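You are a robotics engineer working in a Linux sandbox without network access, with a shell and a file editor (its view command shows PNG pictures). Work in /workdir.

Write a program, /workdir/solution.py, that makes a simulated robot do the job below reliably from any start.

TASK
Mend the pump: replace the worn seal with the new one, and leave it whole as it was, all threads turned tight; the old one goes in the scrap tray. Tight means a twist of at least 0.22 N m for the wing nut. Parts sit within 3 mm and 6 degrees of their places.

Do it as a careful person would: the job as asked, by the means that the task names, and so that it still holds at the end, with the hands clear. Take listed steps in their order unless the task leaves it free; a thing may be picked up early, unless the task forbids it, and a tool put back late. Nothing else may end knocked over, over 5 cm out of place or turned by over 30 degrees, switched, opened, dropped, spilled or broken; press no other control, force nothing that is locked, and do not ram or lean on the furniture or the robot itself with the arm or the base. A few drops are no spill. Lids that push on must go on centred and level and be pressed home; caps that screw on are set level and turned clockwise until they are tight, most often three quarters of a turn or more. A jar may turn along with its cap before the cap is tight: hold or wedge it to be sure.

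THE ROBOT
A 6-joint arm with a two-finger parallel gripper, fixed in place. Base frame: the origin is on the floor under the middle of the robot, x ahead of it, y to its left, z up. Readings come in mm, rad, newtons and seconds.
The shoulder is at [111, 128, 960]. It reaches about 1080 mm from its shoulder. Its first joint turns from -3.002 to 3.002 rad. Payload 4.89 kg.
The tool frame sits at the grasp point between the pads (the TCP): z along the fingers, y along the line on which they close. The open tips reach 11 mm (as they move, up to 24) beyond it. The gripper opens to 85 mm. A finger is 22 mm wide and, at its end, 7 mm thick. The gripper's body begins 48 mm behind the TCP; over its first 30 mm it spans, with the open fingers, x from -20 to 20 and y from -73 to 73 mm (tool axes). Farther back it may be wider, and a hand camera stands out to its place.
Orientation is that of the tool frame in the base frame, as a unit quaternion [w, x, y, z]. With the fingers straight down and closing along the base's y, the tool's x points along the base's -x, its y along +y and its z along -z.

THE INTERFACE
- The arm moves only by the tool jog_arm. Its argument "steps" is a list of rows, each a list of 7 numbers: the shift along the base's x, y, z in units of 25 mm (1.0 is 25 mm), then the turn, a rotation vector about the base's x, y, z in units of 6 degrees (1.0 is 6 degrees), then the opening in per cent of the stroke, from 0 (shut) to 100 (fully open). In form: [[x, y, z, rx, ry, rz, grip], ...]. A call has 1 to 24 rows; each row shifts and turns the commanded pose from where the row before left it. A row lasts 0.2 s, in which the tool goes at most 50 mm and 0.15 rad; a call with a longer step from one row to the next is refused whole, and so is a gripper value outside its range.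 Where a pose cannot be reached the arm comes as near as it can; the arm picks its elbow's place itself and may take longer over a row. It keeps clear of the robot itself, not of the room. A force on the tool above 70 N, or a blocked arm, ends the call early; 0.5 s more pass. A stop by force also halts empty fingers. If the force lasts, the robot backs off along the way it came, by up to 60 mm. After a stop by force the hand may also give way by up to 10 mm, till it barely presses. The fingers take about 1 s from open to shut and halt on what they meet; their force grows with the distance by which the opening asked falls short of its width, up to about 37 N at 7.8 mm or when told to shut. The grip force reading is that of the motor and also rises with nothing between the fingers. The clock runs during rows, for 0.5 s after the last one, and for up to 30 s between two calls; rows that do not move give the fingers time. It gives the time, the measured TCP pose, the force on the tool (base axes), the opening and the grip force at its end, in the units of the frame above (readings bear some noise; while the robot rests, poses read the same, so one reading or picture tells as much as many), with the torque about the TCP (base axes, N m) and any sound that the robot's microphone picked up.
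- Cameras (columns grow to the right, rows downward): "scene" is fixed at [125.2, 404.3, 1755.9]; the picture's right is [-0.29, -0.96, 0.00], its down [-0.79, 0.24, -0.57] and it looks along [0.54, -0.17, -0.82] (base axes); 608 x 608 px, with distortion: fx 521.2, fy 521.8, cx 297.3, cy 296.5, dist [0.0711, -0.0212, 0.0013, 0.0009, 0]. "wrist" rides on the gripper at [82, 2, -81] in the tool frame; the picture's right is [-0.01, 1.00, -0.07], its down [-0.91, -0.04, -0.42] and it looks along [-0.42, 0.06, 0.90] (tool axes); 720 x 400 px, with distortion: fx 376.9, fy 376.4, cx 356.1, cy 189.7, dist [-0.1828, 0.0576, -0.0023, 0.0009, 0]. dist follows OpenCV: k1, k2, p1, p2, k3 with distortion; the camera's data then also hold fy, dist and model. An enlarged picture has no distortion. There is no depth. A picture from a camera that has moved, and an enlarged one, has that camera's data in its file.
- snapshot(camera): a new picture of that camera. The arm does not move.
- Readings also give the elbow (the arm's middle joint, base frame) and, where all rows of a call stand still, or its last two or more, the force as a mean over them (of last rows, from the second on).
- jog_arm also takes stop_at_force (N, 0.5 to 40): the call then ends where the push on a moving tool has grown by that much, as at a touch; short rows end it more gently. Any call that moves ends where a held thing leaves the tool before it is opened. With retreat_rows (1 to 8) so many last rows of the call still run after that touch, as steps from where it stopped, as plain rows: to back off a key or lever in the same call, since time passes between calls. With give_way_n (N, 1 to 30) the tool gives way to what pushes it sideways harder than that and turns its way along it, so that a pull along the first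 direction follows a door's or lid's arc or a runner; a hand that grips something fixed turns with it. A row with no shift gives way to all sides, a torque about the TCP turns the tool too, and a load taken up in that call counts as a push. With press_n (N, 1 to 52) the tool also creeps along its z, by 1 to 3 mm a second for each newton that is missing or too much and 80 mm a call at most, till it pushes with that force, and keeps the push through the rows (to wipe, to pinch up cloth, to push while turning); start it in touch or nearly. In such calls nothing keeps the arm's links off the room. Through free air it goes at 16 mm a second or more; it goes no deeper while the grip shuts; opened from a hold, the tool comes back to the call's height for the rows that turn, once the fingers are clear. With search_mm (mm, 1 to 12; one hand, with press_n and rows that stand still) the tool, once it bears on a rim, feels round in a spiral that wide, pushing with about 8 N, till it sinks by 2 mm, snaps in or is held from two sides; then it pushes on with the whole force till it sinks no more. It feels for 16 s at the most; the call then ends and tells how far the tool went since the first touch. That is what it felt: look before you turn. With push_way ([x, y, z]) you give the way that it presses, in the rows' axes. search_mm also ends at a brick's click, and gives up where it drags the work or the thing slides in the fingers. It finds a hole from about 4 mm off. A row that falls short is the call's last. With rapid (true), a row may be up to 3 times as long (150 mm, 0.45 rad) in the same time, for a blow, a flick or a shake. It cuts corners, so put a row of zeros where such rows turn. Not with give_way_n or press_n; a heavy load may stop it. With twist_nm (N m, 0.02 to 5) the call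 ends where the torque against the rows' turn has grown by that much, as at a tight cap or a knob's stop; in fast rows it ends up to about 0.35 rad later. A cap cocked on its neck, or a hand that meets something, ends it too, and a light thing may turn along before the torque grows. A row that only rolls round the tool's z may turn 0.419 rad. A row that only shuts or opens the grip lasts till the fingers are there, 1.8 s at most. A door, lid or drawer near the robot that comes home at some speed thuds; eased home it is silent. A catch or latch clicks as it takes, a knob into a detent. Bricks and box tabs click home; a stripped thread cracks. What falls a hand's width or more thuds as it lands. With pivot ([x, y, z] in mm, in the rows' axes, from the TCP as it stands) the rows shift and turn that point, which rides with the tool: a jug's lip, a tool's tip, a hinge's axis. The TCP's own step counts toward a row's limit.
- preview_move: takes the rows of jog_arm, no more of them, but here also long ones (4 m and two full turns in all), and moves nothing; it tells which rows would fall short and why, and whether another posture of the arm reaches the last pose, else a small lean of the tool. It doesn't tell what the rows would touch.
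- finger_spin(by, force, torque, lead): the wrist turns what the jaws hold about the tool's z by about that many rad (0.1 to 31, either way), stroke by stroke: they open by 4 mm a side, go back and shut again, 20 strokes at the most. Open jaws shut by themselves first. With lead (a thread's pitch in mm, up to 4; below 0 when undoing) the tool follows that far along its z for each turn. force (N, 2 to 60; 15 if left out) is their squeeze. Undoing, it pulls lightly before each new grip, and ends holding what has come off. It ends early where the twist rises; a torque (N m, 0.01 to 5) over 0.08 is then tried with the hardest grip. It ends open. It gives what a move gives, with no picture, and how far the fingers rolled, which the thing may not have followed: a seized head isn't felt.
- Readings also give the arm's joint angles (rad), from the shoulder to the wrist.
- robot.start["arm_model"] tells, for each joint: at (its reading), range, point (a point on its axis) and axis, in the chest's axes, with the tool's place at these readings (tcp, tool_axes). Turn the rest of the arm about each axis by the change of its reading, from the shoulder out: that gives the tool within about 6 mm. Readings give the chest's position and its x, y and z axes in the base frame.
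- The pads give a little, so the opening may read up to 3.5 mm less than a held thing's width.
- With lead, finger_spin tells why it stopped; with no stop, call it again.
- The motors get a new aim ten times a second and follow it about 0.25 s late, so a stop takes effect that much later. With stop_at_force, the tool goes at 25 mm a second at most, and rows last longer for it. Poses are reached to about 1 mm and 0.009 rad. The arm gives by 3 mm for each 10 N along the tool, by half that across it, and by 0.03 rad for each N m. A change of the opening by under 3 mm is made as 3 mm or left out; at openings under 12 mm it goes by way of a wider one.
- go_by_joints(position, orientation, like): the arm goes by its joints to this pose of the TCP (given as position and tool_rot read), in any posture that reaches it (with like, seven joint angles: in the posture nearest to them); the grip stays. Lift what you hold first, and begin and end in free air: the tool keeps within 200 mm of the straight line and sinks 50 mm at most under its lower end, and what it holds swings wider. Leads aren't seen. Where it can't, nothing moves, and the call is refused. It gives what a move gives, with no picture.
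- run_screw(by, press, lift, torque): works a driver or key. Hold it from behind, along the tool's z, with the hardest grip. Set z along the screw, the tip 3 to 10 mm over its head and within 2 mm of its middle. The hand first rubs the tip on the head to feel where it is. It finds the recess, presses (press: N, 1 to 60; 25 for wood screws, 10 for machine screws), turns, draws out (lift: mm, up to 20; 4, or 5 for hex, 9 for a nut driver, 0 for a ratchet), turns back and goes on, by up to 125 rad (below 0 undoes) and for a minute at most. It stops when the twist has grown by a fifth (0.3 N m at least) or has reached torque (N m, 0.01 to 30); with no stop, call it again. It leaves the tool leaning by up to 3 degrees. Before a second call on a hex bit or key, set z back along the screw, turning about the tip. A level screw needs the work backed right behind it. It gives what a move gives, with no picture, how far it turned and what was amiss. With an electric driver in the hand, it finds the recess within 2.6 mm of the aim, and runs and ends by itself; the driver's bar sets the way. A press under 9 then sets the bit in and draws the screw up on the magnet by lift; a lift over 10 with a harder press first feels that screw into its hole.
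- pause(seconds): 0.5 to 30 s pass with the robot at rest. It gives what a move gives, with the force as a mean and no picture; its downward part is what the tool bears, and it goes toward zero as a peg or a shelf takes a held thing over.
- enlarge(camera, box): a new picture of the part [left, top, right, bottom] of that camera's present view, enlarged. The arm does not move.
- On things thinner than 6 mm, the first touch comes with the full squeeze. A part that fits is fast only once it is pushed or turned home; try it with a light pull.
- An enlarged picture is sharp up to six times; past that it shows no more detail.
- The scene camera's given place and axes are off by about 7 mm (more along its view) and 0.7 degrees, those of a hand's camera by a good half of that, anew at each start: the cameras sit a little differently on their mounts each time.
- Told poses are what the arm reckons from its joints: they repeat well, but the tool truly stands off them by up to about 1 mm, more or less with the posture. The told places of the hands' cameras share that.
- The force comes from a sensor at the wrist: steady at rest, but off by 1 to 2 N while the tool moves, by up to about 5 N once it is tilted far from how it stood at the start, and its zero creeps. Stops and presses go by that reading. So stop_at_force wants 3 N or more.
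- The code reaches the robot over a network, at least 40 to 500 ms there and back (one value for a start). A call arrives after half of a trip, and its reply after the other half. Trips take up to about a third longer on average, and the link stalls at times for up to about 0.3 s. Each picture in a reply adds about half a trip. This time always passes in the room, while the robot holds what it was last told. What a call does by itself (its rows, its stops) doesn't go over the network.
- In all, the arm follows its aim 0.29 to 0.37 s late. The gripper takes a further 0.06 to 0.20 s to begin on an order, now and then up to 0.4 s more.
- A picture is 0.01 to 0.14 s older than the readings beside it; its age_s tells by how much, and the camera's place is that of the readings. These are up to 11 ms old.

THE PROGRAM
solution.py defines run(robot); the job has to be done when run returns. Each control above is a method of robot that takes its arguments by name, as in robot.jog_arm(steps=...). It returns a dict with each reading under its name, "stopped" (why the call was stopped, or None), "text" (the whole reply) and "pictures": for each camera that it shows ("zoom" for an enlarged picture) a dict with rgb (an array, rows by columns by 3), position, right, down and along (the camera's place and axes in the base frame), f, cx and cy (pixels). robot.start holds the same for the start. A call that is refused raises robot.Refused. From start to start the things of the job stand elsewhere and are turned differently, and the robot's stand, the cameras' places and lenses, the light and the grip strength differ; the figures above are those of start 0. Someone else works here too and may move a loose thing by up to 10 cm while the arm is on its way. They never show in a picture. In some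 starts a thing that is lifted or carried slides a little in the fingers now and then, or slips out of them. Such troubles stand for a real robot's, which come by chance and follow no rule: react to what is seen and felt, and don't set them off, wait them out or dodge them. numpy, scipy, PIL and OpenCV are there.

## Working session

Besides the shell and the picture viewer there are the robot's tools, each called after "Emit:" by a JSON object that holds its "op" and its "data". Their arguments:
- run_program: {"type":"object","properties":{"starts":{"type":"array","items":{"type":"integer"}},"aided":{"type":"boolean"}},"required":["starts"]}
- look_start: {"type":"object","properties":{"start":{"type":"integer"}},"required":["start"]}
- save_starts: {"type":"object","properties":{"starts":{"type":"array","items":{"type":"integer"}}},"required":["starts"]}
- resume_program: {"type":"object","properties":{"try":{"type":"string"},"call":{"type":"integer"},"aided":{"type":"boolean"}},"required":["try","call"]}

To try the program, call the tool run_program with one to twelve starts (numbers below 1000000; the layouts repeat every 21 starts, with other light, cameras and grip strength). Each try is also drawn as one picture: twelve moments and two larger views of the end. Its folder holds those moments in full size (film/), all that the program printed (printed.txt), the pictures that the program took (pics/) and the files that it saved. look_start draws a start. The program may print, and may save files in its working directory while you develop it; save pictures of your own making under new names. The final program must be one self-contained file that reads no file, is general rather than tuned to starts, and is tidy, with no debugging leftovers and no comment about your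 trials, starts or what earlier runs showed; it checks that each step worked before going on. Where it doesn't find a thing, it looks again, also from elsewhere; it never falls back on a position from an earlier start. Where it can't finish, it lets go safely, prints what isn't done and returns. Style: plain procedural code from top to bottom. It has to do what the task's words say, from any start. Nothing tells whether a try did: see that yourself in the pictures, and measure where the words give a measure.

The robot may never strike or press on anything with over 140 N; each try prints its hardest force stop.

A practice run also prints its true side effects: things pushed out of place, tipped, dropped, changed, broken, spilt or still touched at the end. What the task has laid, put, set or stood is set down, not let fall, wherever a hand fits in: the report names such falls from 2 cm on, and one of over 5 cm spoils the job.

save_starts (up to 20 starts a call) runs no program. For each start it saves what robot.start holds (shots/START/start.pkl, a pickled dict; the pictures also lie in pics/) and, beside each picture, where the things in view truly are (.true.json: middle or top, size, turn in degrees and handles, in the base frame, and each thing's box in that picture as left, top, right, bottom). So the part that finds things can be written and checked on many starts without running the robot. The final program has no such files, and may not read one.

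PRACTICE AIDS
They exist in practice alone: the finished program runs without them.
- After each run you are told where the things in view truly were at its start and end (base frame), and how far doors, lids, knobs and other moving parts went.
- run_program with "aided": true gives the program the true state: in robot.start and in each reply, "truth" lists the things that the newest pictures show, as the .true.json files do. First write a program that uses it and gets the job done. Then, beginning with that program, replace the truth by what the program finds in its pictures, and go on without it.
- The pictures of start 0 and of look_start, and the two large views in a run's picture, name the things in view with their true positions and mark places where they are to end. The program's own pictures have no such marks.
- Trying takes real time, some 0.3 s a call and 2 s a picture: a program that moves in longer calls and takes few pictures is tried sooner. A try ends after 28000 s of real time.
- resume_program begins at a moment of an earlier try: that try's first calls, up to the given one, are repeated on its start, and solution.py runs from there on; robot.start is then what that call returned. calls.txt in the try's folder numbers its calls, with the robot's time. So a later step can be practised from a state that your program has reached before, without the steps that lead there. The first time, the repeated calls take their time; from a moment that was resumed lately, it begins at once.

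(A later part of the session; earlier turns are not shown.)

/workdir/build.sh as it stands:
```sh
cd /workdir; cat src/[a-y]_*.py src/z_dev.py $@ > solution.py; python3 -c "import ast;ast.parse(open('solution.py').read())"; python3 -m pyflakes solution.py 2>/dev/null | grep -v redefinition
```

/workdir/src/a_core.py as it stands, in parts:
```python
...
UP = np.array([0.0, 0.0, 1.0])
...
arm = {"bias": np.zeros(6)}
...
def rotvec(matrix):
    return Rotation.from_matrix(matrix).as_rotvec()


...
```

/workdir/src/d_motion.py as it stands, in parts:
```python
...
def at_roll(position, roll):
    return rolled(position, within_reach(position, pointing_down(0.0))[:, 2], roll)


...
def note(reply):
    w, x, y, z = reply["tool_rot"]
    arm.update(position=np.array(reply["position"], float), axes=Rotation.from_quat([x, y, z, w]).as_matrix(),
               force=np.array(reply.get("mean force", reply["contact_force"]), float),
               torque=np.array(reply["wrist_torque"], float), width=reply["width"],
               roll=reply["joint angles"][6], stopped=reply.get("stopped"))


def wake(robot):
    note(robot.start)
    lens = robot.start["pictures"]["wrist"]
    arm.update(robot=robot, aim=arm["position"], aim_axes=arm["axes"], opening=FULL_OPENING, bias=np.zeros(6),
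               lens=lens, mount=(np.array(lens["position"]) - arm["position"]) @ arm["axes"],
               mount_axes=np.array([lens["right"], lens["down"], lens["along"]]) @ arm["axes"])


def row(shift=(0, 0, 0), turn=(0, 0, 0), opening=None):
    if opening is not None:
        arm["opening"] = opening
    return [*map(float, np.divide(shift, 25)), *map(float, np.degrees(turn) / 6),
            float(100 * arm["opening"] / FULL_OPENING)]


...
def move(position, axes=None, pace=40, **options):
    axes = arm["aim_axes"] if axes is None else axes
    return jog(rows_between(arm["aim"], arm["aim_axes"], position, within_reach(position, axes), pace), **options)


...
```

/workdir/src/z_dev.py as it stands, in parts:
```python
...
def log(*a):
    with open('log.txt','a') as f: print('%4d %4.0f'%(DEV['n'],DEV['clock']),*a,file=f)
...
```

```bash
cd /workdir && cat > tmp/x_settle.py <<'E'

def run(robot):
    wake(robot); rng=np.random.default_rng(1)
    def raw(rows): note(robot.jog_arm(steps=rows))
    def err(p,a): return np.append(arm['position']-p,np.degrees(rotvec(arm['axes']@a.T))[:2])
    for method in range(4):
        out=[]
        for t in range(5):
            p=np.array([600,350,1000.])+rng.uniform(-60,60,3)*[1,1,0]; a=at_roll(p,rng.uniform(-3,3))
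            move(p+20*UP,a); move(p,a); E=[err(p,a)]
            d=np.array([2.,-2,2]); w=np.array([0.015,0.015,0])*(method==2)
            for i in range(4):
                e=p-arm['position']; r=rotvec(a@arm['axes'].T)
                if method==0: move(p,a)
                elif method==3: raw([row(e,r)])
                else: raw([row(d+e*(i>0),w+r*(i>0)),row(),row(-d/2,-w/2),row(-d/2,-w/2)])
                E.append(err(p,a))
            raw([row(-1.5*UP)]*3); E.append(err(p-4.5*UP,a)); arm['aim']=arm['aim']-4.5*UP
            out.append(E)
            if t<2: log(method,*[e[[0,1,3,4]] for e in E])
        out=np.array(out); log('M',method,'xy',np.sqrt((out[:,:,:2]**2).sum(2).mean(0)),'z',np.sqrt((out[:,:,2]**2).mean(0)),'ang',np.sqrt((out[:,:,3:]**2).sum(2).mean(0)))
E
sh build.sh tmp/x_settle.py
```

```text
(no output)
```

Emit:
{"op": "run_program", "data": {"starts": [0,1], "aided": true}}

```text
start 0: the program ran to its end; ended at 266 s after 146 calls; force stops 0; side effects: none; picture: runs/018_start0/film.png
truly, at the start (base frame, mm): pool pump motor middle [609.0, 415.0, 838.0], turned -69.0 degrees; new seal middle [874.0, 371.0, 752.0], turned 120.0 degrees; brass impeller middle [605.0, 414.0, 911.0], turned -69.0 degrees; pump casing middle [600.0, 412.0, 910.0], turned -69.0 degrees; wing nut middle [664.0, 436.0, 935.0], turned -69.0 degrees; wing nut middle [557.0, 454.0, 936.0], turned 61.0 degrees; wing nut middle [595.0, 352.0, 935.0], turned -69.0 degrees; tray top [722.0, 578.0, 746.0], turned -50.0 degrees
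truly, at the end (base frame, mm): pool pump motor middle [609.0, 415.0, 838.0], turned -69.0 degrees; new seal middle [874.0, 371.0, 752.0], turned 120.0 degrees; brass impeller middle [605.0, 414.0, 911.0], turned -69.0 degrees; pump casing middle [600.0, 412.0, 910.0], turned -69.0 degrees; wing nut middle [664.0, 436.0, 935.0], turned -69.0 degrees; wing nut middle [557.0, 454.0, 936.0], turned 61.0 degrees; wing nut middle [595.0, 352.0, 935.0], turned -69.0 degrees; tray top [722.0, 578.0, 746.0], turned -50.0 degrees; scrap tray middle [722.0, 578.0, 754.0], turned -50.0 degrees; seal card middle [863.0, 353.0, 743.0], turned -6.0 degrees

start 1: the program ran to its end; ended at 225 s after 146 calls; force stops 0; side effects: none; picture: runs/018_start1/film.png
truly, at the start (base frame, mm): pool pump motor middle [805.0, 371.0, 835.0], turned -69.0 degrees; new seal middle [889.0, 147.0, 755.0], turned -42.0 degrees; pump casing middle [796.0, 368.0, 903.0], turned -69.0 degrees; wing nut middle [856.0, 391.0, 928.0], turned 122.0 degrees; wing nut middle [756.0, 407.0, 926.0], turned -69.0 degrees; wing nut middle [792.0, 312.0, 928.0], turned 73.0 degrees; tray top [621.0, 509.0, 749.0], turned -52.0 degrees
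truly, at the end (base frame, mm): pool pump motor middle [805.0, 371.0, 835.0], turned -69.0 degrees; new seal middle [889.0, 147.0, 755.0], turned -42.0 degrees; pump casing middle [796.0, 368.0, 903.0], turned -69.0 degrees; wing nut middle [756.0, 407.0, 926.0], turned -69.0 degrees; wing nut middle [792.0, 312.0, 928.0], turned 73.0 degrees; tray top [621.0, 509.0, 749.0], turned -52.0 degrees; scrap tray middle [621.0, 509.0, 757.0], turned -52.0 degrees
```

```bash
cd /workdir && cat runs/018_start0/log.txt | sed -E 's/ +/ /g'; grep M runs/018_start1/log.txt
```

```text
 0 0 0 [ 0.78 0.54 -0. -0.26] [0.68 0.34 0.1 0.05] [0.68 0.34 0.1 0.05] [ 0.18 -0.36 0.1 0.05] [ 0.08 -0.36 0.1 0.05] [-0.32 -0.26 0.1 0.05]
 0 0 0 [ 0.08 -0.2 -0.05 0.1 ] [ 0.08 -0.2 0. 0. ] [ 0.08 -0.2 0. 0. ] [ 0.08 -0.2 0.1 0.05] [ 0.08 -0.2 0. 0. ] [ 0.18 -0.2 0. 0. ]
 0 0 M 0 xy [0.5 0.46 0.46 0.36 0.35 0.47] z [0.7 0.25 0.25 0.25 0.25 0.24] ang [0.18 0.19 0.19 0.15 0.14 0.14]
 0 0 1 [ 0.46 -0.45 -0.11 -0.03] [ 0.46 -0.25 -0.08 -0.14] [ 0.36 -0.35 -0.08 -0.14] [-0.44 -0.25 0.12 0.39] [ 0.06 0.75 -0.08 -0.14] [ 0.16 0.95 -0.08 -0.14]
 0 0 1 [ 0.1 -0.27 -0.01 0.16] [ 0.5 0.23 -0.01 0.16] [ 0.2 -0.57 -0.01 0.16] [-0.6 0.33 -0.14 -0.33] [ 0.3 -0.47 -0.01 0.16] [ 0.5 -0.27 -0.01 0.16]
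 0 0 M 1 xy [0.58 0.7 0.67 0.47 0.45 0.57] z [0.84 0.65 0.29 0.21 0.21 0.34] ang [0.21 0.22 0.23 0.36 0.37 0.37]
 0 0 2 [-0.76 -0.42 -0.09 0.07] [-0.86 -0.12 0. 0. ] [ 0.44 0.28 -0.09 0.07] [ 0.54 0.08 -0.09 0.07] [-0.56 0.08 0.25 -0.05] [-0.26 0.18 0.25 -0.05]
 0 0 2 [-0.29 -0.54 -0.16 -0.03] [-0.29 -0.74 0.06 0.1 ] [-0.19 0.46 0.1 -0.06] [-0.09 -0.44 -0.41 -0. ] [ 0.01 -0.24 0.29 0.22] [ 0.21 -0.34 0.29 0.22]
 0 0 M 2 xy [0.7 0.74 0.65 0.62 0.48 0.46] z [0.62 0.65 0.26 0.17 0.36 0.24] ang [0.22 0.25 0.22 0.37 0.42 0.39]
 0 0 3 [ 0.11 0.25 -0.14 0.21] [0.21 0.15 0.47 0.13] [ 0.21 -0.15 -0.37 -0.19] [ 0.01 0.05 0.19 -0.37] [ 0.11 -0.15 -0.14 0.21] [ 0.01 0.05 -0.14 0.21]
 0 0 3 [-0.77 -0.43 -0.05 0.25] [ 0.23 0.27 -0.17 -0.19] [ 0.33 0.17 -0.03 -0.11] [ 0.23 -0.53 0.06 0.22] [-0.47 0.67 0.06 0.22] [-0.57 0.47 0.06 0.22]
 0 0 M 3 xy [0.53 0.45 0.41 0.36 0.56 0.57] z [0.55 0.28 0.36 0.66 0.47 0.42] ang [0.29 0.38 0.41 0.28 0.28 0.25]
   0    0 M 0 xy [0.62 0.67 0.75 0.43 0.49 0.59] z [0.56 0.42 0.53 0.39 0.39 0.44] ang [0.28 0.22 0.18 0.22 0.24 0.24]
   0    0 M 1 xy [0.76 0.69 0.25 0.35 0.52 0.56] z [0.58 0.38 0.71 0.63 0.29 0.52] ang [0.26 0.28 0.19 0.29 0.39 0.39]
   0    0 M 2 xy [0.51 0.57 0.56 0.5  0.59 0.62] z [0.66 0.69 0.3  0.15 0.4  0.45] ang [0.19 0.2  0.28 0.16 0.27 0.26]
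   0    0 M 3 xy [0.46 0.35 0.48 0.59 0.59 0.78] z [0.61 0.35 0.47 0.4  0.35 0.21] ang [0.26 0.25 0.29 0.27 0.32 0.31]
```

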